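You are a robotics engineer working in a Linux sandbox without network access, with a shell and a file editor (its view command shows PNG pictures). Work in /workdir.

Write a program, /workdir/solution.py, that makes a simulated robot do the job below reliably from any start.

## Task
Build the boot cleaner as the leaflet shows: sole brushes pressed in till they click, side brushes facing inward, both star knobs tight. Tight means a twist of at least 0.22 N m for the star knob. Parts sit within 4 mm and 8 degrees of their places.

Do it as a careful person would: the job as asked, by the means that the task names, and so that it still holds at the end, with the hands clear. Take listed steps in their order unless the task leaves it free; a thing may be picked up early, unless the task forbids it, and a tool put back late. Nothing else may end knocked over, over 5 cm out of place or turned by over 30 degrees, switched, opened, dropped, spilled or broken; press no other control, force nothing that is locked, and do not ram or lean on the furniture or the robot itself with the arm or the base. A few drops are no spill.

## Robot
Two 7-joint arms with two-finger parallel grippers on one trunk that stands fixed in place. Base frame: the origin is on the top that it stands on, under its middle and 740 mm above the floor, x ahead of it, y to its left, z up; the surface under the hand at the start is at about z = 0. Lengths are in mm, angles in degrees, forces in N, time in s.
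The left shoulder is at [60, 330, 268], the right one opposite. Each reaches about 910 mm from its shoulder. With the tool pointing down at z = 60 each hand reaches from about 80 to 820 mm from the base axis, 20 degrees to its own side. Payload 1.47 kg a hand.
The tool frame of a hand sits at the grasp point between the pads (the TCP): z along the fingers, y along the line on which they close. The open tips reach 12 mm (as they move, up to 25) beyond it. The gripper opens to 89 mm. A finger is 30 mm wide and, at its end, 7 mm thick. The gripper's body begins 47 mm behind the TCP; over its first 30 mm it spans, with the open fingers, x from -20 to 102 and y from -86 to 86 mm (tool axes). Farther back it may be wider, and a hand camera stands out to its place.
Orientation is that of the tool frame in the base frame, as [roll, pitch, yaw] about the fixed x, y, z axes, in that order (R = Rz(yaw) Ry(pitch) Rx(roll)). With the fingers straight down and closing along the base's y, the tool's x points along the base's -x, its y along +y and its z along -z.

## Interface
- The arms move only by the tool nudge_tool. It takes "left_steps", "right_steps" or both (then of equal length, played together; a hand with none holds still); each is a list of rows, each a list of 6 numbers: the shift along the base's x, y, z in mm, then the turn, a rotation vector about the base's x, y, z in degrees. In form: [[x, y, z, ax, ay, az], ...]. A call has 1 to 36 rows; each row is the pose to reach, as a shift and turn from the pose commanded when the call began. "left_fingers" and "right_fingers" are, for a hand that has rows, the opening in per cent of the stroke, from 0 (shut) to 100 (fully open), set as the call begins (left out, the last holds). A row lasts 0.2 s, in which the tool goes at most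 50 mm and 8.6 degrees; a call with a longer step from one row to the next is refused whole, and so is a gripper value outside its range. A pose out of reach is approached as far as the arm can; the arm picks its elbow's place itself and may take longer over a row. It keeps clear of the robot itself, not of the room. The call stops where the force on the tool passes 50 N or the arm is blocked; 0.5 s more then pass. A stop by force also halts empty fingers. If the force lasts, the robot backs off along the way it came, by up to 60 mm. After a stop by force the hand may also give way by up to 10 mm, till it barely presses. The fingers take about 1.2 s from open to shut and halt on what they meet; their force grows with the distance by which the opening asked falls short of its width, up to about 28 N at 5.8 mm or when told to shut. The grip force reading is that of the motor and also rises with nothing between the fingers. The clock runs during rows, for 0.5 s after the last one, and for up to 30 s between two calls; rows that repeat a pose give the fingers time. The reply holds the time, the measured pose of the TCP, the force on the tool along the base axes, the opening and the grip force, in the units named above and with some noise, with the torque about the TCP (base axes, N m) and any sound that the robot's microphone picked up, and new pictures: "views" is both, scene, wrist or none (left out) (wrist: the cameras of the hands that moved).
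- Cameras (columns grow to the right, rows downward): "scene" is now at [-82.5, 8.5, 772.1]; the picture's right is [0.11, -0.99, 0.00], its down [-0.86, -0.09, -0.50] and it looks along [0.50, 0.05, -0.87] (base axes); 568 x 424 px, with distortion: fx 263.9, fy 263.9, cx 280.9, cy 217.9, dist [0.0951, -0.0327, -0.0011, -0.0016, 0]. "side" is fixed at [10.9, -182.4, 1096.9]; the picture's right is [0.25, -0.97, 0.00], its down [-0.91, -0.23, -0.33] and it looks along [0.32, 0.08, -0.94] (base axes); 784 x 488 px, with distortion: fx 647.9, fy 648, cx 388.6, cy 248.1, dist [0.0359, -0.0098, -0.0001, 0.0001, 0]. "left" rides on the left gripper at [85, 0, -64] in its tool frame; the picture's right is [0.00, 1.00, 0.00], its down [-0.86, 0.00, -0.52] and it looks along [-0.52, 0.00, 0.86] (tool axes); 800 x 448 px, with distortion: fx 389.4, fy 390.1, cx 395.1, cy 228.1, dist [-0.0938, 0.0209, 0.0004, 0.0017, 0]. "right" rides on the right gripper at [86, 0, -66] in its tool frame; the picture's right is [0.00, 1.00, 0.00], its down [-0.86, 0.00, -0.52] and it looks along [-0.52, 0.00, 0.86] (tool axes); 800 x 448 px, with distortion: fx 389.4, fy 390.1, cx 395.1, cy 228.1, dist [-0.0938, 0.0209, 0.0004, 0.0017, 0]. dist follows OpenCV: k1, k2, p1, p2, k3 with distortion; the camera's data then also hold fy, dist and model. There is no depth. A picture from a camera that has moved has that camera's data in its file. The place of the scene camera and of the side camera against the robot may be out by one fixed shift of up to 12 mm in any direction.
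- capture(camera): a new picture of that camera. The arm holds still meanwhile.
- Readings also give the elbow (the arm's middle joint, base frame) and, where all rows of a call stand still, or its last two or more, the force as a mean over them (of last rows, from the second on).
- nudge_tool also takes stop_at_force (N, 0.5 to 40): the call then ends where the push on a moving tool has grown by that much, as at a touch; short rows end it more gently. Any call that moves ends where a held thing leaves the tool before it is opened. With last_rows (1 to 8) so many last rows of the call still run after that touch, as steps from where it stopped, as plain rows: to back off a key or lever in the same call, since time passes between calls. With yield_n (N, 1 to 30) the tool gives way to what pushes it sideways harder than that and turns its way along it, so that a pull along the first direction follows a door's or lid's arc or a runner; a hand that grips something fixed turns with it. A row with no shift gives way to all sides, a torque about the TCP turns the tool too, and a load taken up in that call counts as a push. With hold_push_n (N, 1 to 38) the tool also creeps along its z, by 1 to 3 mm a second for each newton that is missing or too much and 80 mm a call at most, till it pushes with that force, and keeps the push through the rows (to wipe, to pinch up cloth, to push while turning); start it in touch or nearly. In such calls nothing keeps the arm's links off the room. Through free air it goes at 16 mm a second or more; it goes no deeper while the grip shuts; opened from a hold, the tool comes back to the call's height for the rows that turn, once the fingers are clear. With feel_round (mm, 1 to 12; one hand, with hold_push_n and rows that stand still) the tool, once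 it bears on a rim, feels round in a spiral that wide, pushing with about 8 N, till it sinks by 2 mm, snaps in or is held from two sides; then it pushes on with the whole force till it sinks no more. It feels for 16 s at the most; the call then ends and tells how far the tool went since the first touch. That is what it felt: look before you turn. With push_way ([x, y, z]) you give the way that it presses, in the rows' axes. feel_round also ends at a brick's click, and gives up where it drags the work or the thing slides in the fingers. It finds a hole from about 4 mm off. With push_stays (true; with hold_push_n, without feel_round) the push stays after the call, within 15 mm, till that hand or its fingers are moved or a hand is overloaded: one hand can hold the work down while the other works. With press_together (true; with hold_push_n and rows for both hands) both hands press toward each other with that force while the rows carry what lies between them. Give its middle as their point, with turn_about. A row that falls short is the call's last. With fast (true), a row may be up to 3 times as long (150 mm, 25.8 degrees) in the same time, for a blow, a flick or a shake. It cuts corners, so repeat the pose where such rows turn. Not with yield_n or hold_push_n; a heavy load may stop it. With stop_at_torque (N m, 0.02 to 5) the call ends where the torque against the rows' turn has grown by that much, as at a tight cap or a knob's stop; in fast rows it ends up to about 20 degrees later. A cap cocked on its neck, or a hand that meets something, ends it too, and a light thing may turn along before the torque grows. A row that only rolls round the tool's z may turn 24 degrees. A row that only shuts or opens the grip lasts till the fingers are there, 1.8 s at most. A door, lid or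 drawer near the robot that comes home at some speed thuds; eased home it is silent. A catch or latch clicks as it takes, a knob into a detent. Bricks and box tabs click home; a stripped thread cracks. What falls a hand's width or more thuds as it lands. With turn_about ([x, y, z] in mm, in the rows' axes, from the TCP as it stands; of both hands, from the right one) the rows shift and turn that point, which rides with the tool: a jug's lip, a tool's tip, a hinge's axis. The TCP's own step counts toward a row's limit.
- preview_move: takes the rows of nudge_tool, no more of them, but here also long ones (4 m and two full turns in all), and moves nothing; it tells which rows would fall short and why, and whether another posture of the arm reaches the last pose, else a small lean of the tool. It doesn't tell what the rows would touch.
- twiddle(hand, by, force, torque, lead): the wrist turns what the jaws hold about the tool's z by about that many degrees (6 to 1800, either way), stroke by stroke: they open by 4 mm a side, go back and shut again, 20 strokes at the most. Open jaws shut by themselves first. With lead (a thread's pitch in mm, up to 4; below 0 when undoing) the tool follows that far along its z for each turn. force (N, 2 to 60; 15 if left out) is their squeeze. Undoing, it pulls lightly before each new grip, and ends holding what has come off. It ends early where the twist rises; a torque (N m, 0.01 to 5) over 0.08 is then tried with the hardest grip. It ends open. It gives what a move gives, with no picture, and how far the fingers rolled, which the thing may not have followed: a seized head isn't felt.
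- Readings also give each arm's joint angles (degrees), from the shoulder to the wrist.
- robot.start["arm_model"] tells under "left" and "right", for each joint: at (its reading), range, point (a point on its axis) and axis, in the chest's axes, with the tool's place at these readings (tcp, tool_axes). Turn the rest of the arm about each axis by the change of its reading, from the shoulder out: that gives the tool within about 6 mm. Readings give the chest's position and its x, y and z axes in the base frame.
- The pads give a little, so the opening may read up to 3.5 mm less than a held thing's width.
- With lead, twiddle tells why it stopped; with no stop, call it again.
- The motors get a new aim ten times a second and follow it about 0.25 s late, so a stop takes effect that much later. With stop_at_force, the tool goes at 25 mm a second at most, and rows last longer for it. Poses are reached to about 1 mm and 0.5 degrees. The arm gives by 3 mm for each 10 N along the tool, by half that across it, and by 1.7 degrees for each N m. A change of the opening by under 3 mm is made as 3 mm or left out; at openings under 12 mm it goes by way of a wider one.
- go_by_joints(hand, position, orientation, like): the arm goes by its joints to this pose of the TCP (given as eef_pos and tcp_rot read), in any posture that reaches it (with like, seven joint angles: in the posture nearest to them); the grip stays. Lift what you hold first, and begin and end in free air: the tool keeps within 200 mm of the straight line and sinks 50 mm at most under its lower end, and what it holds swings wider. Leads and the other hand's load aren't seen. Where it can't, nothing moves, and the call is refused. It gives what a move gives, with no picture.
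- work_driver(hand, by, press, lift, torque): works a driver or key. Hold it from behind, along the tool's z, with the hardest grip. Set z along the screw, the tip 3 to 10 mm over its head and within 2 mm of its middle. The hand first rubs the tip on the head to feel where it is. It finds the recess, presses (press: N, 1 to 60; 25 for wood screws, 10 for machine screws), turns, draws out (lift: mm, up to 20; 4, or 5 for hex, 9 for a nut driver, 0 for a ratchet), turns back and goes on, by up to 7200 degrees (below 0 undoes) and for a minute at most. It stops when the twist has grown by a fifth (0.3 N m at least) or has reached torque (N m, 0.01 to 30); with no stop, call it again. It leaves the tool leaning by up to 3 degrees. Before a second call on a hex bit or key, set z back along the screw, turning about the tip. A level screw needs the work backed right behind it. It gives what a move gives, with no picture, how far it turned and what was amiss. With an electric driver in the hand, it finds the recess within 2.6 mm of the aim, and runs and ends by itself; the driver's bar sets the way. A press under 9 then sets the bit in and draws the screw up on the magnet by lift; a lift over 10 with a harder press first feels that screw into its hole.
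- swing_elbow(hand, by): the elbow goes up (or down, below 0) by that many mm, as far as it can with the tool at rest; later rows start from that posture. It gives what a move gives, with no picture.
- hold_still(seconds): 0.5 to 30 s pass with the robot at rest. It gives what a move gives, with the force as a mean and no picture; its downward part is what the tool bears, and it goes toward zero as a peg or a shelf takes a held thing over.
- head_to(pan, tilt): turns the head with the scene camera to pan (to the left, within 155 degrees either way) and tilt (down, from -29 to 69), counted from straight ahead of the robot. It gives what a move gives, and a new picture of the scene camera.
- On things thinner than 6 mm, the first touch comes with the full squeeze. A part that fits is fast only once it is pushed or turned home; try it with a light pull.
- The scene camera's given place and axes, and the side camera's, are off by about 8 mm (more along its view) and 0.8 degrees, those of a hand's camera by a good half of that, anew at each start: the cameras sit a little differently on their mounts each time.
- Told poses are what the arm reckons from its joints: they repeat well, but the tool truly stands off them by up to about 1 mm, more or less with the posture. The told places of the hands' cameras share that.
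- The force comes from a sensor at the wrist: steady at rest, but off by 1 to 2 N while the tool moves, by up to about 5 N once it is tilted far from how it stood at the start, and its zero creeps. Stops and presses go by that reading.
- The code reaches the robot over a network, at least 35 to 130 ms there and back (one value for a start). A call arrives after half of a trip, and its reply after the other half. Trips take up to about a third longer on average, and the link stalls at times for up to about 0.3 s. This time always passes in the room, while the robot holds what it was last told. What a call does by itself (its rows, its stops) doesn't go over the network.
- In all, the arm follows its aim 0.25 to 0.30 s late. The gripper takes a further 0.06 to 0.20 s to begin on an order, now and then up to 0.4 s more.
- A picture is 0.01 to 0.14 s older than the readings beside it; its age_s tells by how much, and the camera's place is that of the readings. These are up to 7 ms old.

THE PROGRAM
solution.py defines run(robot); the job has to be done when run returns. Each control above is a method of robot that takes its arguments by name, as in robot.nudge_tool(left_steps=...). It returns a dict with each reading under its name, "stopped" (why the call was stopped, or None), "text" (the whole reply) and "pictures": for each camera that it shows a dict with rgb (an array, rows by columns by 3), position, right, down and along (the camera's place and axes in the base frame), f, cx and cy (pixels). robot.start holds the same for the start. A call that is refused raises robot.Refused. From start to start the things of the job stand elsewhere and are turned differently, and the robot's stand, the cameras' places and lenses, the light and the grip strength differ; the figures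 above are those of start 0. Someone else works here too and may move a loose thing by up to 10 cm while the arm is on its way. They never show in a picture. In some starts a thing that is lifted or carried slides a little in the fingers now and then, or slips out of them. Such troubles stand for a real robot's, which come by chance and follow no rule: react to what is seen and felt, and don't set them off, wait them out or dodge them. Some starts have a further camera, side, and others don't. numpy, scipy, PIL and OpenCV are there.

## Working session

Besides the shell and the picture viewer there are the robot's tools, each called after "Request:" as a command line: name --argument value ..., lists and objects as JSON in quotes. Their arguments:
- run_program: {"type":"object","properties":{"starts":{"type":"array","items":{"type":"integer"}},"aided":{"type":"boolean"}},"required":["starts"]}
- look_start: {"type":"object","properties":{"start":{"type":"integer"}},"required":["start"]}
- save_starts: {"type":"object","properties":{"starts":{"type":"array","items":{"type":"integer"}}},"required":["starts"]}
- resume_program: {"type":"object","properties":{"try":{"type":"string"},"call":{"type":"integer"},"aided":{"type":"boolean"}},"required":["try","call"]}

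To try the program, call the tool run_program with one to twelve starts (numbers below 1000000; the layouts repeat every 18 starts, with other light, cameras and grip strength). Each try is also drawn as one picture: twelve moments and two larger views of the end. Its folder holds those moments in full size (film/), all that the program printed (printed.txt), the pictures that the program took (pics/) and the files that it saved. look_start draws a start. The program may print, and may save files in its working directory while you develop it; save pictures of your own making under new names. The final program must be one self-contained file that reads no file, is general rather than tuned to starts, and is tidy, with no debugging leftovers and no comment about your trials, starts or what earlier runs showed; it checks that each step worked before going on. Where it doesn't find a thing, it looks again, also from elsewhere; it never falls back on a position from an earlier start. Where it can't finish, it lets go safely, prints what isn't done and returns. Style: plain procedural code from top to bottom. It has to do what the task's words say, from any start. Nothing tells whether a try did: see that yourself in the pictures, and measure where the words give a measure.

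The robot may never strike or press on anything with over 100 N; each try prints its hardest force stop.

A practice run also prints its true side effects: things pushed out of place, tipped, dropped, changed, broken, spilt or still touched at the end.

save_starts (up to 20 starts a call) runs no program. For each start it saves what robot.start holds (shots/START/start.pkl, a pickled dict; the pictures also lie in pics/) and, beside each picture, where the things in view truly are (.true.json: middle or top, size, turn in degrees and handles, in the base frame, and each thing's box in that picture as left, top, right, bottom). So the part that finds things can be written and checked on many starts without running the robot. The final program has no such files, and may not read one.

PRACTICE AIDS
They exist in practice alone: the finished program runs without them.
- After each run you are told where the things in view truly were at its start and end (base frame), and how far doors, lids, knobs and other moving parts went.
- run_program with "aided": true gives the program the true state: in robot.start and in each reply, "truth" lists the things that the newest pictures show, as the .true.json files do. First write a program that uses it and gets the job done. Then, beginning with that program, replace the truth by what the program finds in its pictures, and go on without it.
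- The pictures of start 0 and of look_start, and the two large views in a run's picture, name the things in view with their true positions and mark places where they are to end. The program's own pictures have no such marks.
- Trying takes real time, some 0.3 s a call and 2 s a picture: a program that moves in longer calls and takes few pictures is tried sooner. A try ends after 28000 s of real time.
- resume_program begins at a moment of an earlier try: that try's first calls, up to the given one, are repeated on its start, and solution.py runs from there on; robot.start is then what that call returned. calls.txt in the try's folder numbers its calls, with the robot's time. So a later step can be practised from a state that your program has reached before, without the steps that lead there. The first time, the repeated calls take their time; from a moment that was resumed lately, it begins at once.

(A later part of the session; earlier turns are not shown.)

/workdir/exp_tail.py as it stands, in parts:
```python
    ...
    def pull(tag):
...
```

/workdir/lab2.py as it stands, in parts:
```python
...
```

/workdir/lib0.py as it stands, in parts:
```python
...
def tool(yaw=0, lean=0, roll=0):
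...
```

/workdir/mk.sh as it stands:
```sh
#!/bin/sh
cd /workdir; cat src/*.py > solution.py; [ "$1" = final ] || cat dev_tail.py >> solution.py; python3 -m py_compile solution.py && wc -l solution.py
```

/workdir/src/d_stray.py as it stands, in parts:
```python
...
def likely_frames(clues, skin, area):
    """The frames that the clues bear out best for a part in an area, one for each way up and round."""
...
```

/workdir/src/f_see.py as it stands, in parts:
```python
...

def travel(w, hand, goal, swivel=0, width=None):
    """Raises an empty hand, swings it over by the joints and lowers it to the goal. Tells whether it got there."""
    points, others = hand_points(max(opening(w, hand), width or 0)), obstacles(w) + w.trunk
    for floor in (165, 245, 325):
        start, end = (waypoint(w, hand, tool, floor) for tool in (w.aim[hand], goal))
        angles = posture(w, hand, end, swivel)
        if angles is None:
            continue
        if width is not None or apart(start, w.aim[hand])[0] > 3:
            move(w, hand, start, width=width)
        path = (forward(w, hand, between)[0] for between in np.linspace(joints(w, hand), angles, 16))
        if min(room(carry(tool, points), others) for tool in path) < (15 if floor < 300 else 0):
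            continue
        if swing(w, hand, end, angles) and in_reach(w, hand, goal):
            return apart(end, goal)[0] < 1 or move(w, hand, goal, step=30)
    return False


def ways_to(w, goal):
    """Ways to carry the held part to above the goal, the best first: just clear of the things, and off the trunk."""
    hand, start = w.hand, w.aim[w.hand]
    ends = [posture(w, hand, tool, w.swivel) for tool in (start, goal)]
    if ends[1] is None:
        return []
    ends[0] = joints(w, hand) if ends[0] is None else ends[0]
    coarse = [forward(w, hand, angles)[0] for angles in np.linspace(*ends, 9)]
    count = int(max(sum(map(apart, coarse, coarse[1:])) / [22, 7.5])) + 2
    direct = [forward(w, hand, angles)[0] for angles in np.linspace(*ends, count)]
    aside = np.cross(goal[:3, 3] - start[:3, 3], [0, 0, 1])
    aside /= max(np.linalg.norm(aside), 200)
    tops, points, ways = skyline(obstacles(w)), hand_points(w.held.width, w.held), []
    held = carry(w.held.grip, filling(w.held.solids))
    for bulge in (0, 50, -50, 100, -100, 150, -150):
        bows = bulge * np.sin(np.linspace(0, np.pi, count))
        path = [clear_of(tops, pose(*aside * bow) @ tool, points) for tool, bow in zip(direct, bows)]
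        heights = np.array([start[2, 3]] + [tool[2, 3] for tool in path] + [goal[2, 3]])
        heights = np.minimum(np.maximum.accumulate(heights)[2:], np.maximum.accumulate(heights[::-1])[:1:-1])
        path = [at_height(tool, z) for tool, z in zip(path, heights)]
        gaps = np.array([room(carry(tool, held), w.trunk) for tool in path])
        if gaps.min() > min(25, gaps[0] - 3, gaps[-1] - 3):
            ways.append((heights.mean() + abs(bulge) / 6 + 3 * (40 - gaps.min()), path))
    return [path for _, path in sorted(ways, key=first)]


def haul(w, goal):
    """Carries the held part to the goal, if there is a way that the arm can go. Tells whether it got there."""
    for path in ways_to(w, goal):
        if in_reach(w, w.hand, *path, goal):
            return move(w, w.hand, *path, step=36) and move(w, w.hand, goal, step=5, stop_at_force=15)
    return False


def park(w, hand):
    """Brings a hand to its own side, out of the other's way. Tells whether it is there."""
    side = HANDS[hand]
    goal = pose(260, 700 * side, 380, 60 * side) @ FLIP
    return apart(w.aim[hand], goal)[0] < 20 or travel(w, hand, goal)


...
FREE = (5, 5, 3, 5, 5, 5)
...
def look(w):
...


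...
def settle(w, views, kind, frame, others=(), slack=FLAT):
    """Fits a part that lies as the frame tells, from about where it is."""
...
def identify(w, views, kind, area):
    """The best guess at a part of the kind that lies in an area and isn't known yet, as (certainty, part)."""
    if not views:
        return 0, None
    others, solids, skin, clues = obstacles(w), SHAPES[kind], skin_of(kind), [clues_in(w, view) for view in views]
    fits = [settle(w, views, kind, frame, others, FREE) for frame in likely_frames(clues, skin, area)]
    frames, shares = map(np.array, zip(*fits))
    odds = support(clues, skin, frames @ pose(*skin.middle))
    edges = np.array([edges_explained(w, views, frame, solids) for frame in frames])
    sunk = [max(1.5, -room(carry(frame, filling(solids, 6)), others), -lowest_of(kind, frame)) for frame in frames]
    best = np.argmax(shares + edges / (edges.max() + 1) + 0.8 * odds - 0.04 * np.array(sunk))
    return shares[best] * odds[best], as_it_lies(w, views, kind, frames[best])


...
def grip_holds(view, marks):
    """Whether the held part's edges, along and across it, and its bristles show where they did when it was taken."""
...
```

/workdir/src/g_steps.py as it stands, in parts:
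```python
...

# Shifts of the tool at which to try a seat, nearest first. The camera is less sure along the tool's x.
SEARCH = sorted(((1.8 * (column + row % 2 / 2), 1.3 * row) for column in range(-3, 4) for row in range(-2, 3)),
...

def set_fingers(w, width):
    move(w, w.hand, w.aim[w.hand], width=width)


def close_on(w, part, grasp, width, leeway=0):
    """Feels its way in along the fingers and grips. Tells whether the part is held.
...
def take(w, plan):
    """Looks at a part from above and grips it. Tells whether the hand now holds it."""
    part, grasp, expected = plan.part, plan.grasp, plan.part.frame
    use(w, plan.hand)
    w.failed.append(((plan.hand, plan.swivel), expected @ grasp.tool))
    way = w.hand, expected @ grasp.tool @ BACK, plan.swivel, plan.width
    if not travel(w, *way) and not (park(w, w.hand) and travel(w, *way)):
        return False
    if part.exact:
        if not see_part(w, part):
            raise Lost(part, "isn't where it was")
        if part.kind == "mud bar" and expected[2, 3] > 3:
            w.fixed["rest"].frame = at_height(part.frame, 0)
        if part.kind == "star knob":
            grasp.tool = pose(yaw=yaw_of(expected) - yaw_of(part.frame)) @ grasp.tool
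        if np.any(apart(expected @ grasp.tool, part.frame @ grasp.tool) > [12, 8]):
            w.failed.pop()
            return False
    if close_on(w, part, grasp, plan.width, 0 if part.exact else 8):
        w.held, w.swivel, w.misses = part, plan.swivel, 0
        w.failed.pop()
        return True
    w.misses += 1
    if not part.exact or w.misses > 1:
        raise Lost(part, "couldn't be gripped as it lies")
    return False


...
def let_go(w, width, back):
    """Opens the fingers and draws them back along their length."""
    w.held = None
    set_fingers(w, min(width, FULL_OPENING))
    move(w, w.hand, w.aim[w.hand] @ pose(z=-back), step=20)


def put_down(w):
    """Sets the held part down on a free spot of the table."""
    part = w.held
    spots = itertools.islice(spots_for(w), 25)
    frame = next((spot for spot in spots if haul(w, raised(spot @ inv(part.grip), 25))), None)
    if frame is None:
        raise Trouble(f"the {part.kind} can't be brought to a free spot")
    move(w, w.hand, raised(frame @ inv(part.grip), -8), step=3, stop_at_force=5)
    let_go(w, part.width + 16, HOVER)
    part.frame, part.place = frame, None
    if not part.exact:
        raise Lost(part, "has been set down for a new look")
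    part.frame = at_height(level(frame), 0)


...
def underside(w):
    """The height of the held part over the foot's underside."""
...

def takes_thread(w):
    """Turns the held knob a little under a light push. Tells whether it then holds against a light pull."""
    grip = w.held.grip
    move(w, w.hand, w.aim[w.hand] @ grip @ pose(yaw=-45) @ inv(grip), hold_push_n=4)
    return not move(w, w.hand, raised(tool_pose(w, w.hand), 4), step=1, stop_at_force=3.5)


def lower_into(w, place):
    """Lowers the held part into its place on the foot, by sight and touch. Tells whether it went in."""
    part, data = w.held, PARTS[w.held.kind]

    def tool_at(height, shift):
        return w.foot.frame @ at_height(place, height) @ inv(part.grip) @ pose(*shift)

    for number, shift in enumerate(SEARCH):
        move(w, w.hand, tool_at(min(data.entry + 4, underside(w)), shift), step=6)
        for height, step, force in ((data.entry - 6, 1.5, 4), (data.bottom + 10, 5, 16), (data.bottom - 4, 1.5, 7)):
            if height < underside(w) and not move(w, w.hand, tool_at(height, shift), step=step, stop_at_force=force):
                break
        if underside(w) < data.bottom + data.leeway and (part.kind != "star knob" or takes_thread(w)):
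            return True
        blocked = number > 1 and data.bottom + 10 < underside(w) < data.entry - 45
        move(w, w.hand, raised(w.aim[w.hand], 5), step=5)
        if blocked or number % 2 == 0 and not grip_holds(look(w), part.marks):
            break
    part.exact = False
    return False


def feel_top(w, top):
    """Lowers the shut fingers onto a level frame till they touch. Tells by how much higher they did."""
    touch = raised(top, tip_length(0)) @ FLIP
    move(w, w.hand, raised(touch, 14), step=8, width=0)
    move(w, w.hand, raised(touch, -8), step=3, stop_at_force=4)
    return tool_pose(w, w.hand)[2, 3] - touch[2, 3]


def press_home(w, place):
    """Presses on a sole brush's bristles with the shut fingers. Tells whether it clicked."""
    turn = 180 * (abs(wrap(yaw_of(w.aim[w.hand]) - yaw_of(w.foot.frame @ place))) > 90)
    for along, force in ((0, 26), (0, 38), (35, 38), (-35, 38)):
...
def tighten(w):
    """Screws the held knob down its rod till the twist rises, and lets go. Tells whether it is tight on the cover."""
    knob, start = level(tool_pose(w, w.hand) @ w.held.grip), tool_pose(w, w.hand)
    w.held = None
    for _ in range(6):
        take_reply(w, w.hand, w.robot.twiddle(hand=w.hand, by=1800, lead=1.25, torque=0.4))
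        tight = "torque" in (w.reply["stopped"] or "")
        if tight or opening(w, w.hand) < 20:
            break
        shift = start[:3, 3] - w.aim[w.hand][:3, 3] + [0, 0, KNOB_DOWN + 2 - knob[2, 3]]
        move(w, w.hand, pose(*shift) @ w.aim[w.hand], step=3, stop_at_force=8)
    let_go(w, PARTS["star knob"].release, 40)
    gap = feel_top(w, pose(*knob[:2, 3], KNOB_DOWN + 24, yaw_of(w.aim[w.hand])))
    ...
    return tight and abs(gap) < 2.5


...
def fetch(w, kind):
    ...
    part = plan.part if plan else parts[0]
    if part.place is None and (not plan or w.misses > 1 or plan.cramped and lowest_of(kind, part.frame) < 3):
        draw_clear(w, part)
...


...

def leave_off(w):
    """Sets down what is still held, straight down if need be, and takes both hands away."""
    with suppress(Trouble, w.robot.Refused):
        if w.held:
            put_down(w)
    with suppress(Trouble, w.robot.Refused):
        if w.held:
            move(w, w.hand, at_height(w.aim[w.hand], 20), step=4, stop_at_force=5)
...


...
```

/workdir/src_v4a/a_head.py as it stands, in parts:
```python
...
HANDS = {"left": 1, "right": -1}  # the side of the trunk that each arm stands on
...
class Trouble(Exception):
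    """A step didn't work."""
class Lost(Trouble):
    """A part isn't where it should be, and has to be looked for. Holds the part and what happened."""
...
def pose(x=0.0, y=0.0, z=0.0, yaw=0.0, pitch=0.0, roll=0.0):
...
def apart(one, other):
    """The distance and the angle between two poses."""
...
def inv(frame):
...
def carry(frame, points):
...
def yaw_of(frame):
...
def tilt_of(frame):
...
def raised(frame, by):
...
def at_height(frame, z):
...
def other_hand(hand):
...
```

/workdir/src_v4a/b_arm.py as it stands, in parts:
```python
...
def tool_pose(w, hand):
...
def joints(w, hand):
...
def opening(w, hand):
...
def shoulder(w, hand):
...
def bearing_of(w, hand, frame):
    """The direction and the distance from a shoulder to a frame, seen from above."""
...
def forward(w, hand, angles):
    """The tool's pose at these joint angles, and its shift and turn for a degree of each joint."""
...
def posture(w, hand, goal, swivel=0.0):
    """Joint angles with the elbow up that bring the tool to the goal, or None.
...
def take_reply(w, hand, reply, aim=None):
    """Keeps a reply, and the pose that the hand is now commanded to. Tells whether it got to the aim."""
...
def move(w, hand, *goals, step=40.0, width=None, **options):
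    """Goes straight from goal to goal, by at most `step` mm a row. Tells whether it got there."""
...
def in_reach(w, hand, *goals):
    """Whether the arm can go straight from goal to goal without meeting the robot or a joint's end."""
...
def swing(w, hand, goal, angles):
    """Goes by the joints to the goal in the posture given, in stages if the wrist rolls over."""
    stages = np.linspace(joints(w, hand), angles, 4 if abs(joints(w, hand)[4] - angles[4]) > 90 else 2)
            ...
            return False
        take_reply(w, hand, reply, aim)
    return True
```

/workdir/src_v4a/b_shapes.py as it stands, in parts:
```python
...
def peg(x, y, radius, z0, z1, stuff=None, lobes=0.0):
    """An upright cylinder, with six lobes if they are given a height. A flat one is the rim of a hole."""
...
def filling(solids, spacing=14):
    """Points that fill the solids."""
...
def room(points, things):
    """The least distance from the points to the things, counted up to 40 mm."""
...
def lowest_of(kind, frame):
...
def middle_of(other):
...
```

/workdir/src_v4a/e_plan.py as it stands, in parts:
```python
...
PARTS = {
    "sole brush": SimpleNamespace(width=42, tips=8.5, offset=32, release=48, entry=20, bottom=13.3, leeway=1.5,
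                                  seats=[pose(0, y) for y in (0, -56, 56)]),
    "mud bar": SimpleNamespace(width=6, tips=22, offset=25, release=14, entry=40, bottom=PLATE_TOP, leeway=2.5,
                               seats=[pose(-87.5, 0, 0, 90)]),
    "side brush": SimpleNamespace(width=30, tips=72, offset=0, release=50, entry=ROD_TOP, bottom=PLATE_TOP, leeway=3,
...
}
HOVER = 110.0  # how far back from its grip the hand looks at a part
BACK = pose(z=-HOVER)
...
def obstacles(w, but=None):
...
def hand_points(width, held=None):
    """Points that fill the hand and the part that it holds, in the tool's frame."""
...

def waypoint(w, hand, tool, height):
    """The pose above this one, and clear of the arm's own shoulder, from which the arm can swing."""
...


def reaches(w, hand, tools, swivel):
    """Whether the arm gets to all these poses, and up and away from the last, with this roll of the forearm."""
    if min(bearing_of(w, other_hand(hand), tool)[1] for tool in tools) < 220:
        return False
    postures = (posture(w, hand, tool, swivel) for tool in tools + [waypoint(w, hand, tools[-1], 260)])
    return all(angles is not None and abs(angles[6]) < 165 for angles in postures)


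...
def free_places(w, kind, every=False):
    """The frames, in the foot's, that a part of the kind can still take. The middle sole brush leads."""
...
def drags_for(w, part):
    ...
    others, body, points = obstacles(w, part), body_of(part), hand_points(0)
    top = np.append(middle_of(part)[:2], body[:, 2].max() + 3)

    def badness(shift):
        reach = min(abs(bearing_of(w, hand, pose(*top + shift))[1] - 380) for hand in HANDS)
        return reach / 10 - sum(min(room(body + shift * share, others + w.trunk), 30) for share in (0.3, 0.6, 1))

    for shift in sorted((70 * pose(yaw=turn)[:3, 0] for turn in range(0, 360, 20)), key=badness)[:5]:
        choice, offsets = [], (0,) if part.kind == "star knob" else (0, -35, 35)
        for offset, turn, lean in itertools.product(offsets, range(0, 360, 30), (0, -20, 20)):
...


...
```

View /workdir/my/v.png

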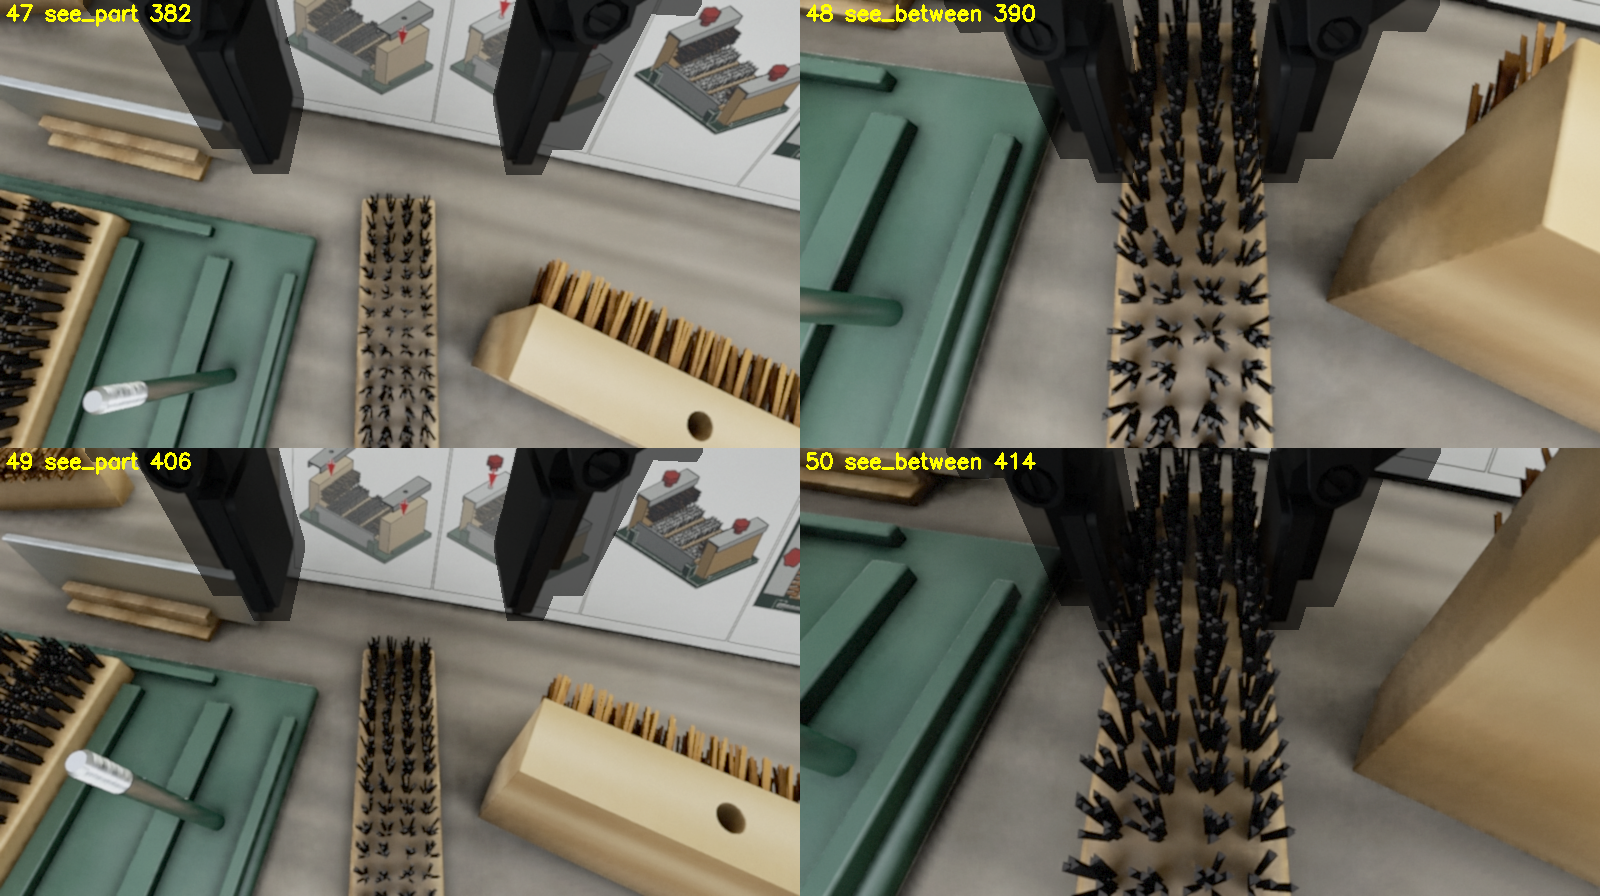

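```bash
cd /workdir; python3 - <<'EOF'
def sub(p,a,b):
    s=open(p).read(); assert s.count(a)==1,(p,a,s.count(a)); open(p,'w').write(s.replace(a,b))
def cut(p,a,b,new):
    s=open(p).read(); i=s.index(a); j=s.index(b,i); open(p,'w').write(s[:i]+new+s[j:])

# swing stops at a stop
sub('src/b_arm.py','''        take_reply(w, hand, reply, aim)
    return True
''','''        take_reply(w, hand, reply, aim)
        if reply["stopped"]:
            return False
    return True
''')
sub('src/b_arm.py','''"""Goes by the joints to the goal in the posture given, in stages if the wrist rolls over."""''',
 '''"""Goes by the joints to the goal and posture, in stages if the wrist rolls over. Tells whether it got there."""''')

# waypoint with a farthest reach; wall
cut('src/e_plan.py','def waypoint','def reaches','''def waypoint(w, hand, tool, height, farthest=np.inf):
    """The pose above this one, and clear of the arm's own shoulder, from which the arm can swing."""
    out = tool[:2, 3] - shoulder(w, hand)
    out *= np.clip(np.linalg.norm(out), 200, farthest) / np.linalg.norm(out) - 1
    return pose(*out, max(height - tool[2, 3], 0)) @ tool


''')
sub('src/e_plan.py','''    if min(bearing_of(w, other_hand(hand), tool)[1] for tool in tools) < 220:
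        return False
''','''    if any(bearing_of(w, other_hand(hand), tool)[1] < 220 or swivel and tool[0, 3] > WALL - 240 for tool in tools):
        return False
''')
sub('src/e_plan.py','''HOVER = 110.0''','''WALL = 720.0  # a wall stands behind the table, so no swing may go farther ahead than this
HOVER = 110.0''')
cut('src/f_see.py','def travel','def ways_to','''def travel(w, hand, goal, swivel=0, width=None):
    """Raises an empty hand, swings it over by the joints and lowers it to the goal. Tells whether it got there."""
    points, others = hand_points(max(opening(w, hand), width or 0)), obstacles(w) + w.trunk
    for floor, farthest in ((165, np.inf), (245, np.inf), (325, np.inf), (325, 280)):
        start, end = waypoint(w, hand, w.aim[hand], floor, farthest), waypoint(w, hand, goal, floor)
        angles = posture(w, hand, end, swivel)
        if angles is None or farthest < np.inf and not in_reach(w, hand, start):
            continue
        if width is not None or apart(start, w.aim[hand])[0] > 3:
            move(w, hand, start, width=width)
        path = [carry(forward(w, hand, between)[0], points) for between in np.linspace(joints(w, hand), angles, 16)]
        ahead = [placed[:, 0].max() for placed in path]
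        if max(ahead) > max(WALL, ahead[0] + 20, ahead[-1] + 20):
            continue
        if min(room(placed, others) for placed in path) < (15 if floor < 300 else 0):
            continue
        if swing(w, hand, end, angles) and in_reach(w, hand, goal):
            return apart(end, goal)[0] < 1 or move(w, hand, goal, step=30)
    return False


''')
cut('src/f_see.py','def haul','def park','''def haul(w, goal):
    """Carries the held part to the goal, if there is a way that the arm can go. Tells whether it got there."""
    path = next((path for path in ways_to(w, goal) if in_reach(w, w.hand, *path, goal)), None)
    if path is None:
        return False
    above = move(w, w.hand, *path, step=36)
    if w.reply["stopped"]:
        raise Lost(set_down_here(w), "met something on its way")
    return above and move(w, w.hand, goal, step=5, stop_at_force=15)


''')
sub('src/f_see.py','''    fits = [settle(w, views, kind, frame, others, FREE) for frame in likely_frames(clues, skin, area)]
''','''    starts = list(likely_frames(clues, skin, area))
    for frame in [frame for frame in starts if tilt_of(frame) < 45][:2]:
        seats = (w.foot.frame @ place for place in free_places(w, kind, every=True))
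        starts += [seat for seat in seats if np.all(apart(seat, frame) < [25, 45])]
        starts.append(pose(*carry(frame, skin.middle)[:2], 0, yaw_of(frame)) @ pose(*-skin.middle[:2]))
    fits = [settle(w, views, kind, frame, others, FREE) for frame in starts]
''')

# drags: leave room for the hand
sub('src/e_plan.py','''    top = np.append(middle_of(part)[:2], body[:, 2].max() + 3)

    def badness(shift):
        reach = min(abs(bearing_of(w, hand, pose(*top + shift))[1] - 380) for hand in HANDS)
        return reach / 10 - sum(min(room(body + shift * share, others + w.trunk), 30) for share in (0.3, 0.6, 1))
''','''    top = np.append(middle_of(part)[:2], body[:, 2].max() + 3)
    headroom = filling([peg(*top[:2], 70, 70, 200)], 20)

    def badness(shift):
        reach = min(abs(bearing_of(w, hand, pose(*top + shift))[1] - 380) for hand in HANDS)
        stations = [body + shift * share for share in (0.3, 0.6, 1)] + [headroom + shift]
        return reach / 10 - sum(min(room(station, others + w.trunk), 30) for station in stations)
''')

g='src/g_steps.py'
cut(g,'# Shifts of the tool','def set_fingers','')
sub(g,'''    if close_on(w, part, grasp, plan.width, 0 if part.exact else 8):''','''    if close_on(w, part, grasp, plan.width, 0 if plan.direct else 2 if part.exact else 8):''')
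sub(g,'''def put_down(w):''','''def set_down_here(w):
    """Sets the held part down on whatever is below it. Gives the part."""
    part = w.held
    move(w, w.hand, at_height(w.aim[w.hand], 20), step=4, stop_at_force=5)
    let_go(w, part.width + 16, HOVER)
    return part


def put_down(w):''')
sub(g,'''        raise Trouble(f"the {part.kind} can't be brought to a free spot")''','''        raise Lost(set_down_here(w), "can't be brought to a free spot")''')
cut(g,'def takes_thread','def feel_top','''def takes_thread(w):
    """Turns the held knob a little under a light push. Tells whether it then stays down against a light pull."""
    grip = w.held.grip
    move(w, w.hand, w.aim[w.hand] @ grip @ pose(yaw=-45) @ inv(grip), hold_push_n=4)
    height = underside(w)
    move(w, w.hand, raised(tool_pose(w, w.hand), 9), step=1, stop_at_force=4)
    return underside(w) < height + 3


def next_shift(missed):
    """The shift of the tool at which a seat most likely lies, given those at which it didn't."""
    shifts = np.moveaxis(np.mgrid[-20:21, -14:15], 0, -1) * 0.3
    odds = (1 + np.sum((shifts / [2.2, 1.5]) ** 2, axis=2)) ** -2  # the camera is less sure along the tool's x
    for miss in missed:
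        odds *= 1 - 0.96 * np.exp(-np.sum((shifts - miss) ** 2, axis=2) ** 2)
    return shifts.reshape(-1, 2)[gaussian_filter(odds, 2).argmax()]


def lower_into(w, place):
    """Lowers the held part into its place on the foot, by sight and touch. Tells whether it went in."""
    part, data, missed = w.held, PARTS[w.held.kind], []

    def tool_at(height, shift=()):
        return w.foot.frame @ at_height(place, height) @ inv(part.grip) @ pose(*shift)

    for number in range(26):
        shift = next_shift(missed)
        move(w, w.hand, tool_at(min(data.entry + 4, underside(w)), shift), step=6)
        for height, step, force in ((data.entry - 6, 1.5, 4), (data.bottom + 10, 5, 16), (data.bottom - 4, 1.5, 7)):
            if height < underside(w) and not move(w, w.hand, tool_at(height, shift), step=step, stop_at_force=force):
                break
        missed.append((inv(tool_at(0)) @ tool_pose(w, w.hand))[:2, 3])
        if underside(w) < data.bottom + data.leeway and (part.kind != "star knob" or takes_thread(w)):
            return True
        blocked = number > 1 and data.bottom + 10 < underside(w) < data.entry - 45
        move(w, w.hand, raised(w.aim[w.hand], 5), step=5)
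        if blocked or number % 2 == 0 and not grip_holds(look(w), part.marks):
            break
    part.exact = False
    return False


''')
sub(g,'''        if tight or opening(w, w.hand) < 20:''','''        if w.reply["stopped"] or opening(w, w.hand) < 20:''')
sub(g,'''    if part.place is None and (not plan or w.misses > 1 or plan.cramped and lowest_of(kind, part.frame) < 3):''',
      '''    if part.place is None and (not plan or w.misses + plan.cramped > 1):''')
cut(g,'def leave_off','    w.held = None\n    for hand','''def leave_off(w):
    """Sets down what is still held, and takes both hands away."""
    for way in (put_down, set_down_here):
        with suppress(Trouble, w.robot.Refused):
            if w.held:
                way(w)
''')
EOF
./mk.sh; cat r3.py | head -40; python3 - <<'EOF'
from lab2 import *
m=[]
for i in range(26): m.append(next_shift(m))
print(np.round(m,1).tolist())
# coverage with landing noise
rng=np.random.default_rng(0); n=[]
for t in range(200):
    h=rng.normal(size=2)*[1.3,0.8]; m=[]
    for i in range(26):
        s=next_shift(m)+rng.normal(size=2)*0.45
        if np.linalg.norm(s-h)<0.9: break
        m.append(s)
    n.append(i+1)
print(np.mean(n),np.percentile(n,[50,90,99]),np.sum(np.array(n)>25))
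EOF
```

```text
1800 solution.py
from lab2 import *
import sys,time
cases=pickle.load(open('my/cases.pkl','rb'))
def prep(case, cache={}):
    run=case['run']
    if run not in cache:
        cache.clear()
        w=replay('runs/%s/data.pkl'%run)
        n=next(i for i,s in enumerate(w.shots) if s['tag']!='look_from')
        vs=[shot(w,i) for i in range(n)]; shot(w,n); w.held=None
        learn_colours(w,vs); cache[run]=w
    w=cache[run]
    return w,[shot(w,i) for i in case['idx']]
def describe(kind,f,tr):
    P=np.vstack([corners(q) for q in SHAPES[kind]]); m=carry(f,(P.min(0)+P.max(0))/2)
    T=min(tr,key=lambda x:np.linalg.norm(x['centre'][:2]-m[:2]),default=None)
    if not T: return 'at %s t%.0f'%(m.round(),tilt_of(f))
    dt=tilt_of(f)-T['tilt']
    if kind=='mud bar': dt=min(dt,180-tilt_of(f)-T['tilt'],key=abs)
    return '(%d %d %d t%d)'%(*(m-T['centre']).round(),round(dt))
def area_of(vs):
    if len(vs)>6: return TABLE
    return around(pose(*np.mean([carry(v.tool,[-60,0,200])[:2] for v in vs],axis=0)),170)
if __name__=='__main__':
    a=sys.argv[1:]
    for c in (range(int(a[1]),min(int(a[2]),len(cases))) if a[0]=='r' else map(int,a)):
        C=cases[c]; kind=C['kind']; w,vs=prep(C); t=time.time()
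        s,p=identify(w,vs,kind,area_of(vs)); t=time.time()-t
        print(c,kind[:4],'%.0fs %.2f'%(t,s),'S' if p.place is not None else 'E' if p.exact else '-',describe(kind,p.frame,C['truth']),flush=True)
[[0.0, 0.0], [-1.2, 0.0], [1.2, 0.0], [0.0, -1.2], [0.0, 1.2], [-2.4, 0.0], [2.4, 0.0], [-1.5, -1.5], [1.5, 1.5], [-1.5, 1.5], [1.5, -1.5], [-3.3, -0.9], [3.3, -0.9], [-3.0, 1.2], [3.0, 1.2], [0.0, -2.4], [0.0, 2.4], [-4.2, 0.3], [4.2, 0.3], [-2.4, -2.4], [2.4, -2.4], [-0.6, -0.3], [1.8, 2.7], [-1.8, 2.7], [0.9, 0.6], [1.2, -0.9]]
5.01 [ 3. 12. 26.] 3
```

```bash
cd /workdir; (OMP_NUM_THREADS=1 timeout 560 python3 r3.py r 0 37 > my/r3a.txt 2>&1 & OMP_NUM_THREADS=1 timeout 560 python3 r3.py r 37 74 > my/r3b.txt 2>&1; wait); cat my/r3a.txt my/r3b.txt | paste - - | column -t -s $'\t'
```

```text
bash: column: command not found
```

```bash
cd /workdir; cat my/r3a.txt my/r3b.txt | paste - -
```

```text
0 sole 7s 1.69 E (-1 1 1 t0)	1 mud  2s 2.77 - (-1 1 1 t0)
2 rain 4s 2.21 E (0 0 0 t0)	3 rain 4s 2.55 E (0 0 -1 t0)
4 sole 8s 1.69 - (1 1 -7 t-1)	5 sole 8s 1.62 S (0 -1 1 t0)
6 sole 6s 1.80 - at [ 226. -150.   19.] t179	7 side 5s 1.34 E (1 -1 0 t0)
8 rain 3s 2.23 E (1 0 -1 t0)	9 rain 4s 2.19 E (0 0 0 t0)
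10 rain 1s 2.85 E (0 0 0 t0)	11 sole 6s 2.01 - (-1 0 0 t0)
12 sole 6s 2.12 - (-1 0 0 t-1)	13 sole 6s 1.54 - (-2 2 0 t0)
14 mud  2s 2.27 - (-2 3 0 t0)	15 mud  2s 3.11 - (0 1 0 t0)
16 mud  2s 2.66 - (-2 3 1 t-2)	17 mud  2s 3.21 - (1 1 1 t-2)
18 mud  2s 2.35 - (0 0 3 t-7)	19 mud  2s 2.72 - (1 0 4 t-10)
20 sole 6s 1.48 - (0 1 0 t1)	21 side 4s 1.09 - (-1 0 -1 t0)
22 side 4s 0.87 - (-1 1 -3 t1)	23 side 4s 1.59 - (-1 1 0 t0)
24 rain 3s 2.02 E (0 -1 0 t0)	25 rain 3s 0.50 - (-1 0 2 t1)
26 rain 7s 0.34 - (-1 -1 -1 t2)	27 sole 5s 1.48 - (-1 1 -1 t-2)
28 sole 6s 1.01 - (0 1 0 t2)	29 sole 13s 0.77 - (0 1 -1 t0)
30 mud  2s 2.62 - (1 2 0 t0)	31 mud  2s 2.94 - (0 2 0 t0)
32 mud  2s 2.26 - (0 1 0 t1)	33 mud  2s 2.55 - (0 1 1 t0)
34 side 4s 1.45 - (1 1 0 t0)	35 side 9s 1.02 - (0 2 -3 t0)
36 side 4s 1.43 - (0 1 1 t0)	37 rain 4s 1.10 - (-1 1 0 t0)
38 star 6s 1.08 - at [213. -45.  12.] t178	39 star 13s 1.18 - at [ 374. -188.   12.] t179
40 star 6s 1.38 - (0 1 -2 t0)	41 star 6s 1.49 - (1 1 -1 t0)
42 sole 6s 1.93 - (0 0 0 t1)	43 sole 8s 1.65 S (-1 0 1 t0)
44 rain 4s 2.31 E (-1 0 0 t0)	45 rain 4s 1.31 - (-1 0 -1 t0)
46 rain 4s 1.50 - at [530. 299.   8.] t180	47 rain 4s 2.10 E (-1 1 0 t0)
48 star 6s 0.89 - (-1 0 -1 t2)	49 star 6s 0.01 - (-3 1 12 t70)
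50 star 13s 1.27 - (-1 0 1 t2)	51 mud  2s 0.00 - (-147 167 62 t71)
52 mud  2s 0.73 - (2 0 -1 t0)	53 side 4s 1.39 E (1 0 0 t0)
54 side 4s 1.62 - (1 1 0 t-1)	55 rain 3s -0.01 - (216 -64 19 t19)
56 rain 6s 0.18 - (4 1 2 t14)	57 rain 3s 1.93 E (2 1 0 t0)
58 star 5s -0.00 - (-1 0 4 t67)	59 star 16s 0.78 S (1 1 -1 t0)
60 sole 6s 0.91 - (-1 1 1 t3)	61 sole 12s 0.50 - (4 4 -6 t-2)
62 sole 6s 1.18 - (1 -1 -1 t4)	63 sole 6s 1.38 - (0 -1 -1 t4)
64 sole 6s 1.64 E (0 -1 1 t0)	65 sole 6s 1.53 E (0 0 1 t0)
66 sole 6s 1.55 E (0 -1 1 t0)	67 mud  2s 2.34 - (1 -1 1 t-1)
68 mud  2s 2.51 - (0 0 0 t0)	69 mud  2s 2.26 - (0 0 0 t1)
70 mud  2s 2.72 - (0 0 0 t0)	71 rain 3s 2.24 E (0 -1 0 t0)
72 rain 3s 1.89 E (0 1 0 t0)	73 rain 3s 1.17 - at [382.  37.   8.] t180
```

```bash
cd /workdir; rm -rf src_v4b; cp -r src src_v4b; ./mk.sh; cat inj_tail.py >> solution.py
```

```text
1800 solution.py
```

Request:
run_program --starts '[33,36,38,40,41,42,43]' --aided true

```text
start 33: the program ran to its end; ended at 1493 s after 758 calls; force stops 0; side effects: none; picture: runs/028_start33/film.png
truly, at the start (base frame, mm): boot cleaner foot middle [356.0, 71.0, 55.0], turned -85.0 degrees; side brush middle [557.0, 244.0, 43.0], turned -169.0 degrees; rain cover middle [144.0, -197.0, 8.0], turned -151.0 degrees; side brush middle [442.0, -309.0, 43.0], turned -15.0 degrees; rain cover middle [167.0, 30.0, 8.0], turned 50.0 degrees; mud bar middle [511.0, 44.0, 29.0], turned -92.0 degrees; sole brush middle [426.0, 308.0, 19.0], turned -106.0 degrees; sole brush middle [224.0, 434.0, 19.0], turned -43.0 degrees; sole brush middle [324.0, -138.0, 19.0], turned 91.0 degrees; star knob middle [211.0, 135.0, 12.0], turned 118.0 degrees; star knob middle [279.0, -341.0, 12.0],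 turned -100.0 degrees; boot cleaner leaflet middle [637.0, -290.0, 133.0], turned -84.0 degrees; slotted rest middle [511.0, 44.0, 9.0], turned -92.0 degrees
truly, at the end (base frame, mm): boot cleaner foot middle [356.0, 71.0, 55.0], turned -85.0 degrees; side brush middle [355.0, 167.0, 55.0], turned -85.0 degrees; rain cover middle [374.0, -35.0, 92.0], turned 95.0 degrees; side brush middle [373.0, -22.0, 55.0], turned 95.0 degrees; rain cover middle [352.0, 180.0, 92.0], turned -84.0 degrees; mud bar middle [275.0, 65.0, 35.0], turned 95.0 degrees; sole brush middle [358.0, 128.0, 31.0], turned 96.0 degrees; sole brush middle [368.0, 16.0, 31.0], turned -85.0 degrees; sole brush middle [363.0, 72.0, 31.0], turned -84.0 degrees; star knob middle [353.0, 180.0, 112.0], turned 165.0 degrees; star knob middle [373.0, -36.0, 112.0], turned -73.0 degrees
The rain cover was dropped on purpose.
The rain cover has been set down for a new look.
The rain cover has been set down for a new look.
The rain cover has been set down for a new look.
The rain cover was dropped on purpose.
The star knob was dropped on purpose.
The star knob has been set down for a new look.
The star knob has been set down for a new look.
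The star knob was dropped on purpose.
The star knob has been set down for a new look.
The boot cleaner is built.
pictures 136 real s 2714 cpu 169

start 36: the program ran to its end; ended at 1679 s after 1129 calls; force stops 0; side effects: none; picture: runs/028_start36/film.png
truly, at the start (base frame, mm): boot cleaner foot middle [373.0, 59.0, 55.0], turned -94.0 degrees; side brush middle [650.0, 74.0, 43.0], turned 7.0 degrees; rain cover middle [318.0, -249.0, 8.0], turned -86.0 degrees; side brush middle [339.0, -177.0, 43.0], turned -90.0 degrees; rain cover middle [157.0, -6.0, 8.0], turned 61.0 degrees; mud bar middle [546.0, 21.0, 29.0], turned -92.0 degrees; sole brush middle [307.0, 291.0, 19.0], turned -80.0 degrees; sole brush middle [450.0, 451.0, 19.0], turned -13.0 degrees; sole brush middle [250.0, -342.0, 19.0], turned 70.0 degrees; star knob middle [595.0, 213.0, 12.0], turned 60.0 degrees; star knob middle [180.0, -148.0, 12.0], turned -79.0 degrees; slotted rest middle [546.0, 21.0, 9.0], turned -92.0 degrees; boot cleaner leaflet middle [574.0, -327.0, 133.0], turned -90.0 degrees
truly, at the end (base frame, mm): boot cleaner foot middle [373.0, 59.0, 55.0], turned -94.0 degrees; side brush middle [373.0, -35.0, 55.0], turned 85.0 degrees; rain cover middle [392.0, -110.0, 15.0], turned -93.0 degrees; side brush middle [386.0, 155.0, 55.0], turned -94.0 degrees; rain cover middle [302.0, -120.0, 8.0], turned 82.0 degrees; mud bar middle [291.0, 67.0, 35.0], turned 86.0 degrees; sole brush middle [383.0, 115.0, 31.0], turned -94.0 degrees; sole brush middle [379.0, 59.0, 31.0], turned -94.0 degrees; sole brush middle [375.0, 3.0, 31.0], turned -95.0 degrees; star knob middle [595.0, 213.0, 12.0], turned 60.0 degrees; star knob middle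 [180.0, -148.0, 12.0], turned -79.0 degrees
The sole brush was dropped on purpose.
The sole brush has been set down for a new look.
The sole brush slipped in the fingers.
The sole brush couldn't be gripped as it lies.
The sole brush had to be drawn clear.
The sole brush couldn't be gripped as it lies.
The sole brush had to be drawn clear.
The sole brush was dropped on purpose.
The sole brush slipped in the fingers.
The sole brush has been set down for a new look.
The sole brush has been set down for a new look.
The sole brush has been set down for a new look.
The mud bar was dropped on purpose.
The mud bar has been set down for a new look.
The mud bar slipped in the fingers.
The mud bar has been set down for a new look.
The mud bar has been set down for a new look.
The side brush was dropped on purpose.
The side brush has been set down for a new look.
The side brush was dropped on purpose.
The side brush has been set down for a new look.
The rain cover was dropped on purpose.
The rain cover was dropped on purpose.
Stopped, since a rain cover isn't to be found.
Not built in: 2 rain cover, 2 star knob.
pictures 226 real s 2864 cpu 322

start 38: the program ran to its end; ended at 469 s after 332 calls; force stops 0; side effects: none; picture: runs/028_start38/film.png
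truly, at the start (base frame, mm): boot cleaner foot middle [372.0, -20.0, 55.0], turned -92.0 degrees; side brush middle [516.0, 252.0, 43.0], turned -35.0 degrees; rain cover middle [264.0, -256.0, 8.0], turned 75.0 degrees; side brush middle [485.0, -288.0, 43.0], turned 5.0 degrees; rain cover middle [111.0, 144.0, 8.0], turned 65.0 degrees; mud bar middle [554.0, 5.0, 29.0], turned -104.0 degrees; sole brush middle [139.0, -20.0, 19.0], turned 40.0 degrees; sole brush middle [317.0, 281.0, 19.0], turned -14.0 degrees; sole brush middle [306.0, -461.0, 19.0], turned -138.0 degrees; star knob middle [394.0, 160.0, 12.0], turned -137.0 degrees; star knob middle [172.0, -129.0, 12.0], turned -92.0 degrees; boot cleaner leaflet middle [660.0, -345.0, 133.0], turned -91.0 degrees; slotted rest middle [554.0, 5.0, 9.0], turned -104.0 degrees
truly, at the end (base frame, mm): boot cleaner foot middle [372.0, -20.0, 55.0], turned -92.0 degrees; side brush middle [516.0, 252.0, 43.0], turned -35.0 degrees; rain cover middle [264.0, -256.0, 8.0], turned 75.0 degrees; side brush middle [485.0, -288.0, 43.0], turned 5.0 degrees; rain cover middle [111.0, 144.0, 8.0], turned 65.0 degrees; mud bar middle [292.0, -16.0, 35.0], turned -93.0 degrees; sole brush middle [379.0, -20.0, 31.0], turned 88.0 degrees; sole brush middle [381.0, 36.0, 31.0], turned -92.0 degrees; sole brush middle [377.0, -76.0, 31.0], turned -93.0 degrees; star knob middle [394.0, 160.0, 12.0], turned -137.0 degrees; star knob middle [172.0, -129.0, 12.0], turned -92.0 degrees
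The sole brush slipped in the fingers.
The mud bar isn't fast in its seat.
Stopped, since a mud bar isn't to be found.
Not built in: 1 mud bar, 2 side brush, 2 rain cover, 2 star knob.
pictures 73 real s 846 cpu 72

start 40: the program ran to its end; ended at 301 s after 207 calls; force stops 0; side effects: none; picture: runs/028_start40/film.png
truly, at the start (base frame, mm): boot cleaner foot middle [370.0, 110.0, 55.0], turned -90.0 degrees; side brush middle [441.0, 377.0, 43.0], turned -136.0 degrees; rain cover middle [146.0, -165.0, 8.0], turned 104.0 degrees; side brush middle [398.0, -198.0, 43.0], turned -2.0 degrees; rain cover middle [148.0, 208.0, 8.0], turned -155.0 degrees; mud bar middle [514.0, 133.0, 29.0], turned -102.0 degrees; sole brush middle [209.0, 392.0, 19.0], turned 76.0 degrees; sole brush middle [258.0, 548.0, 19.0], turned -44.0 degrees; sole brush middle [227.0, -75.0, 19.0], turned -90.0 degrees; star knob middle [235.0, 186.0, 12.0], turned -74.0 degrees; star knob middle [165.0, 54.0, 12.0], turned -79.0 degrees; slotted rest middle [514.0, 133.0, 9.0], turned -102.0 degrees; boot cleaner leaflet middle [596.0, -214.0, 133.0], turned -88.0 degrees
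truly, at the end (base frame, mm): boot cleaner foot middle [370.0, 110.0, 55.0], turned -90.0 degrees; side brush middle [441.0, 377.0, 43.0], turned -136.0 degrees; rain cover middle [146.0, -165.0, 8.0], turned 104.0 degrees; side brush middle [398.0, -198.0, 43.0], turned -2.0 degrees; rain cover middle [148.0, 208.0, 8.0], turned -155.0 degrees; mud bar middle [514.0, 133.0, 29.0], turned -102.0 degrees; sole brush middle [170.0, -61.0, 19.0], turned -75.0 degrees; sole brush middle [376.0, 110.0, 31.0], turned -90.0 degrees; sole brush middle [376.0, 166.0, 31.0], turned 90.0 degrees; star knob middle [235.0, 186.0, 12.0], turned -74.0 degrees; star knob middle [165.0, 54.0, 12.0], turned -79.0 degrees
The sole brush has been set down for a new look.
The sole brush has been set down for a new look.
Stopped, since the left hand can't get out of the way.
Not built in: 1 sole brush, 1 mud bar, 2 side brush, 2 rain cover, 2 star knob.
pictures 38 real s 597 cpu 60

start 41: the program ran to its end; ended at 1893 s after 1075 calls; force stops 0; side effects: none; picture: runs/028_start41/film.png
truly, at the start (base frame, mm): boot cleaner foot middle [328.0, 1.0, 55.0], turned -88.0 degrees; side brush middle [550.0, 182.0, 43.0], turned -168.0 degrees; rain cover middle [179.0, -321.0, 8.0], turned -16.0 degrees; side brush middle [383.0, -307.0, 43.0], turned -14.0 degrees; rain cover middle [120.0, 59.0, 8.0], turned 159.0 degrees; mud bar middle [463.0, 16.0, 29.0], turned -91.0 degrees; sole brush middle [104.0, 208.0, 19.0], turned -97.0 degrees; sole brush middle [314.0, 245.0, 19.0], turned -154.0 degrees; sole brush middle [248.0, -189.0, 19.0], turned -77.0 degrees; star knob middle [326.0, 370.0, 12.0], turned 61.0 degrees; star knob middle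 [167.0, -103.0, 12.0], turned -56.0 degrees; slotted rest middle [463.0, 16.0, 9.0], turned -91.0 degrees; boot cleaner leaflet middle [605.0, -281.0, 133.0], turned -89.0 degrees
truly, at the end (base frame, mm): boot cleaner foot middle [328.0, 1.0, 55.0], turned -88.0 degrees; side brush middle [332.0, 97.0, 55.0], turned -89.0 degrees; rain cover middle [332.0, 110.0, 92.0], turned -88.0 degrees; side brush middle [338.0, -93.0, 55.0], turned 92.0 degrees; rain cover middle [338.0, -107.0, 93.0], turned 92.0 degrees; mud bar middle [247.0, 0.0, 35.0], turned -88.0 degrees; sole brush middle [333.0, 57.0, 31.0], turned -88.0 degrees; sole brush middle [334.0, 1.0, 31.0], turned 92.0 degrees; sole brush middle [336.0, -55.0, 31.0], turned -88.0 degrees; star knob middle [331.0, 109.0, 112.0], turned -15.0 degrees; star knob middle [367.0, -231.0, 12.0], turned 156.0 degrees
The sole brush was dropped on purpose.
The sole brush has been set down for a new look.
The sole brush has been set down for a new look.
The mud bar was dropped on purpose.
The mud bar was dropped on purpose.
The mud bar has been set down for a new look.
The rain cover was dropped on purpose.
The rain cover has been set down for a new look.
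The rain cover has been set down for a new look.
The rain cover has been set down for a new look.
The star knob was dropped on purpose.
The star knob was dropped on purpose.
The star knob has been set down for a new look.
The star knob can't be brought to a free spot.
The star knob can't be brought to a free spot.
The star knob can't be brought to a free spot.
The star knob can't be brought to a free spot.
The star knob can't be brought to a free spot.
The star knob can't be brought to a free spot.
The star knob can't be brought to a free spot.
The star knob can't be brought to a free spot.
The star knob can't be brought to a free spot.
The star knob can't be brought to a free spot.
The star knob can't be brought to a free spot.
Stopped, since a star knob won't go into its place.
Not built in: 1 star knob.
pictures 206 real s 3271 cpu 316

start 42: the program ran to its end; ended at 1812 s after 1081 calls; force stops 0; side effects: none; picture: runs/028_start42/film.png
truly, at the start (base frame, mm): boot cleaner foot middle [366.0, 100.0, 55.0], turned -90.0 degrees; side brush middle [568.0, 260.0, 43.0], turned -85.0 degrees; rain cover middle [131.0, 46.0, 8.0], turned 28.0 degrees; side brush middle [451.0, -181.0, 43.0], turned -151.0 degrees; rain cover middle [217.0, 178.0, 8.0], turned 3.0 degrees; mud bar middle [498.0, 72.0, 29.0], turned -93.0 degrees; sole brush middle [272.0, 340.0, 19.0], turned 78.0 degrees; sole brush middle [385.0, 496.0, 19.0], turned -132.0 degrees; sole brush middle [261.0, -93.0, 19.0], turned -90.0 degrees; star knob middle [125.0, 236.0, 12.0], turned 6.0 degrees; star knob middle [266.0, -199.0, 12.0], turned 1.0 degrees; slotted rest middle [498.0, 72.0, 9.0], turned -93.0 degrees; boot cleaner leaflet middle [664.0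, -217.0, 133.0], turned -89.0 degrees
truly, at the end (base frame, mm): boot cleaner foot middle [367.0, 100.0, 55.0], turned -90.0 degrees; side brush middle [373.0, 195.0, 54.0], turned -90.0 degrees; rain cover middle [374.0, -8.0, 93.0], turned -90.0 degrees; side brush middle [372.0, 5.0, 55.0], turned 90.0 degrees; rain cover middle [373.0, 209.0, 92.0], turned -90.0 degrees; mud bar middle [285.0, 100.0, 35.0], turned -90.0 degrees; sole brush middle [373.0, 44.0, 31.0], turned 90.0 degrees; sole brush middle [373.0, 100.0, 31.0], turned -90.0 degrees; sole brush middle [373.0, 156.0, 31.0], turned 90.0 degrees; star knob middle [373.0, 208.0, 112.0], turned -28.0 degrees; star knob middle [394.0, -136.0, 12.0], turned -3.0 degrees
The rain cover has been set down for a new look.
The rain cover has been set down for a new look.
The rain cover slipped in the fingers.
The rain cover was dropped on purpose.
The star knob was dropped on purpose.
The star knob was dropped on purpose.
The star knob couldn't be gripped as it lies.
The star knob has been set down for a new look.
The star knob has been set down for a new look.
The star knob has been set down for a new look.
The star knob had to be drawn clear.
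The star knob can't be brought to a free spot.
The star knob can't be brought to a free spot.
The star knob can't be brought to a free spot.
The star knob can't be brought to a free spot.
The star knob can't be brought to a free spot.
The star knob can't be brought to a free spot.
Stopped, since a star knob won't go into its place.
Not built in: 1 star knob.
pictures 201 real s 3245 cpu 303

start 43: the program ran to its end; ended at 1614 s after 842 calls; force stops 0; side effects: none; picture: runs/028_start43/film.png
truly, at the start (base frame, mm): boot cleaner foot middle [362.0, -122.0, 55.0], turned -90.0 degrees; side brush middle [416.0, 124.0, 43.0], turned -10.0 degrees; rain cover middle [139.0, -494.0, 8.0], turned 166.0 degrees; side brush middle [375.0, -535.0, 43.0], turned 5.0 degrees; rain cover middle [102.0, -60.0, 8.0], turned -12.0 degrees; mud bar middle [507.0, -283.0, 29.0], turned -104.0 degrees; sole brush middle [269.0, 222.0, 19.0], turned 4.0 degrees; sole brush middle [541.0, 25.0, 19.0], turned -179.0 degrees; sole brush middle [310.0, -372.0, 19.0], turned -77.0 degrees; star knob middle [234.0, -238.0, 12.0], turned -91.0 degrees; star knob middle [167.0, -265.0, 12.0], turned -1.0 degrees; slotted rest middle [507.0, -283.0, 9.0], turned -104.0 degrees
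truly, at the end (base frame, mm): boot cleaner foot middle [362.0, -123.0, 55.0], turned -90.0 degrees; side brush middle [368.0, -27.0, 54.0], turned -90.0 degrees; rain cover middle [370.0, -231.0, 92.0], turned -90.0 degrees; side brush middle [369.0, -219.0, 54.0], turned 90.0 degrees; rain cover middle [370.0, -14.0, 92.0], turned -91.0 degrees; mud bar middle [282.0, -122.0, 35.0], turned 90.0 degrees; sole brush middle [369.0, -123.0, 31.0], turned 90.0 degrees; sole brush middle [369.0, -67.0, 31.0], turned 89.0 degrees; sole brush middle [369.0, -179.0, 31.0], turned -91.0 degrees; star knob middle [369.0, -15.0, 112.0], turned -27.0 degrees; star knob middle [368.0, -231.0, 112.0], turned -111.0 degrees
The side brush isn't where it was.
The side brush has been set down for a new look.
The rain cover was dropped on purpose.
The rain cover slipped in the fingers.
The star knob was dropped on purpose.
The star knob has been set down for a new look.
The star knob has been set down for a new look.
The star knob has been set down for a new look.
The star knob was dropped on purpose.
The star knob has been set down for a new look.
The star knob has been set down for a new look.
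The boot cleaner is built.
pictures 134 real s 2829 cpu 227
```

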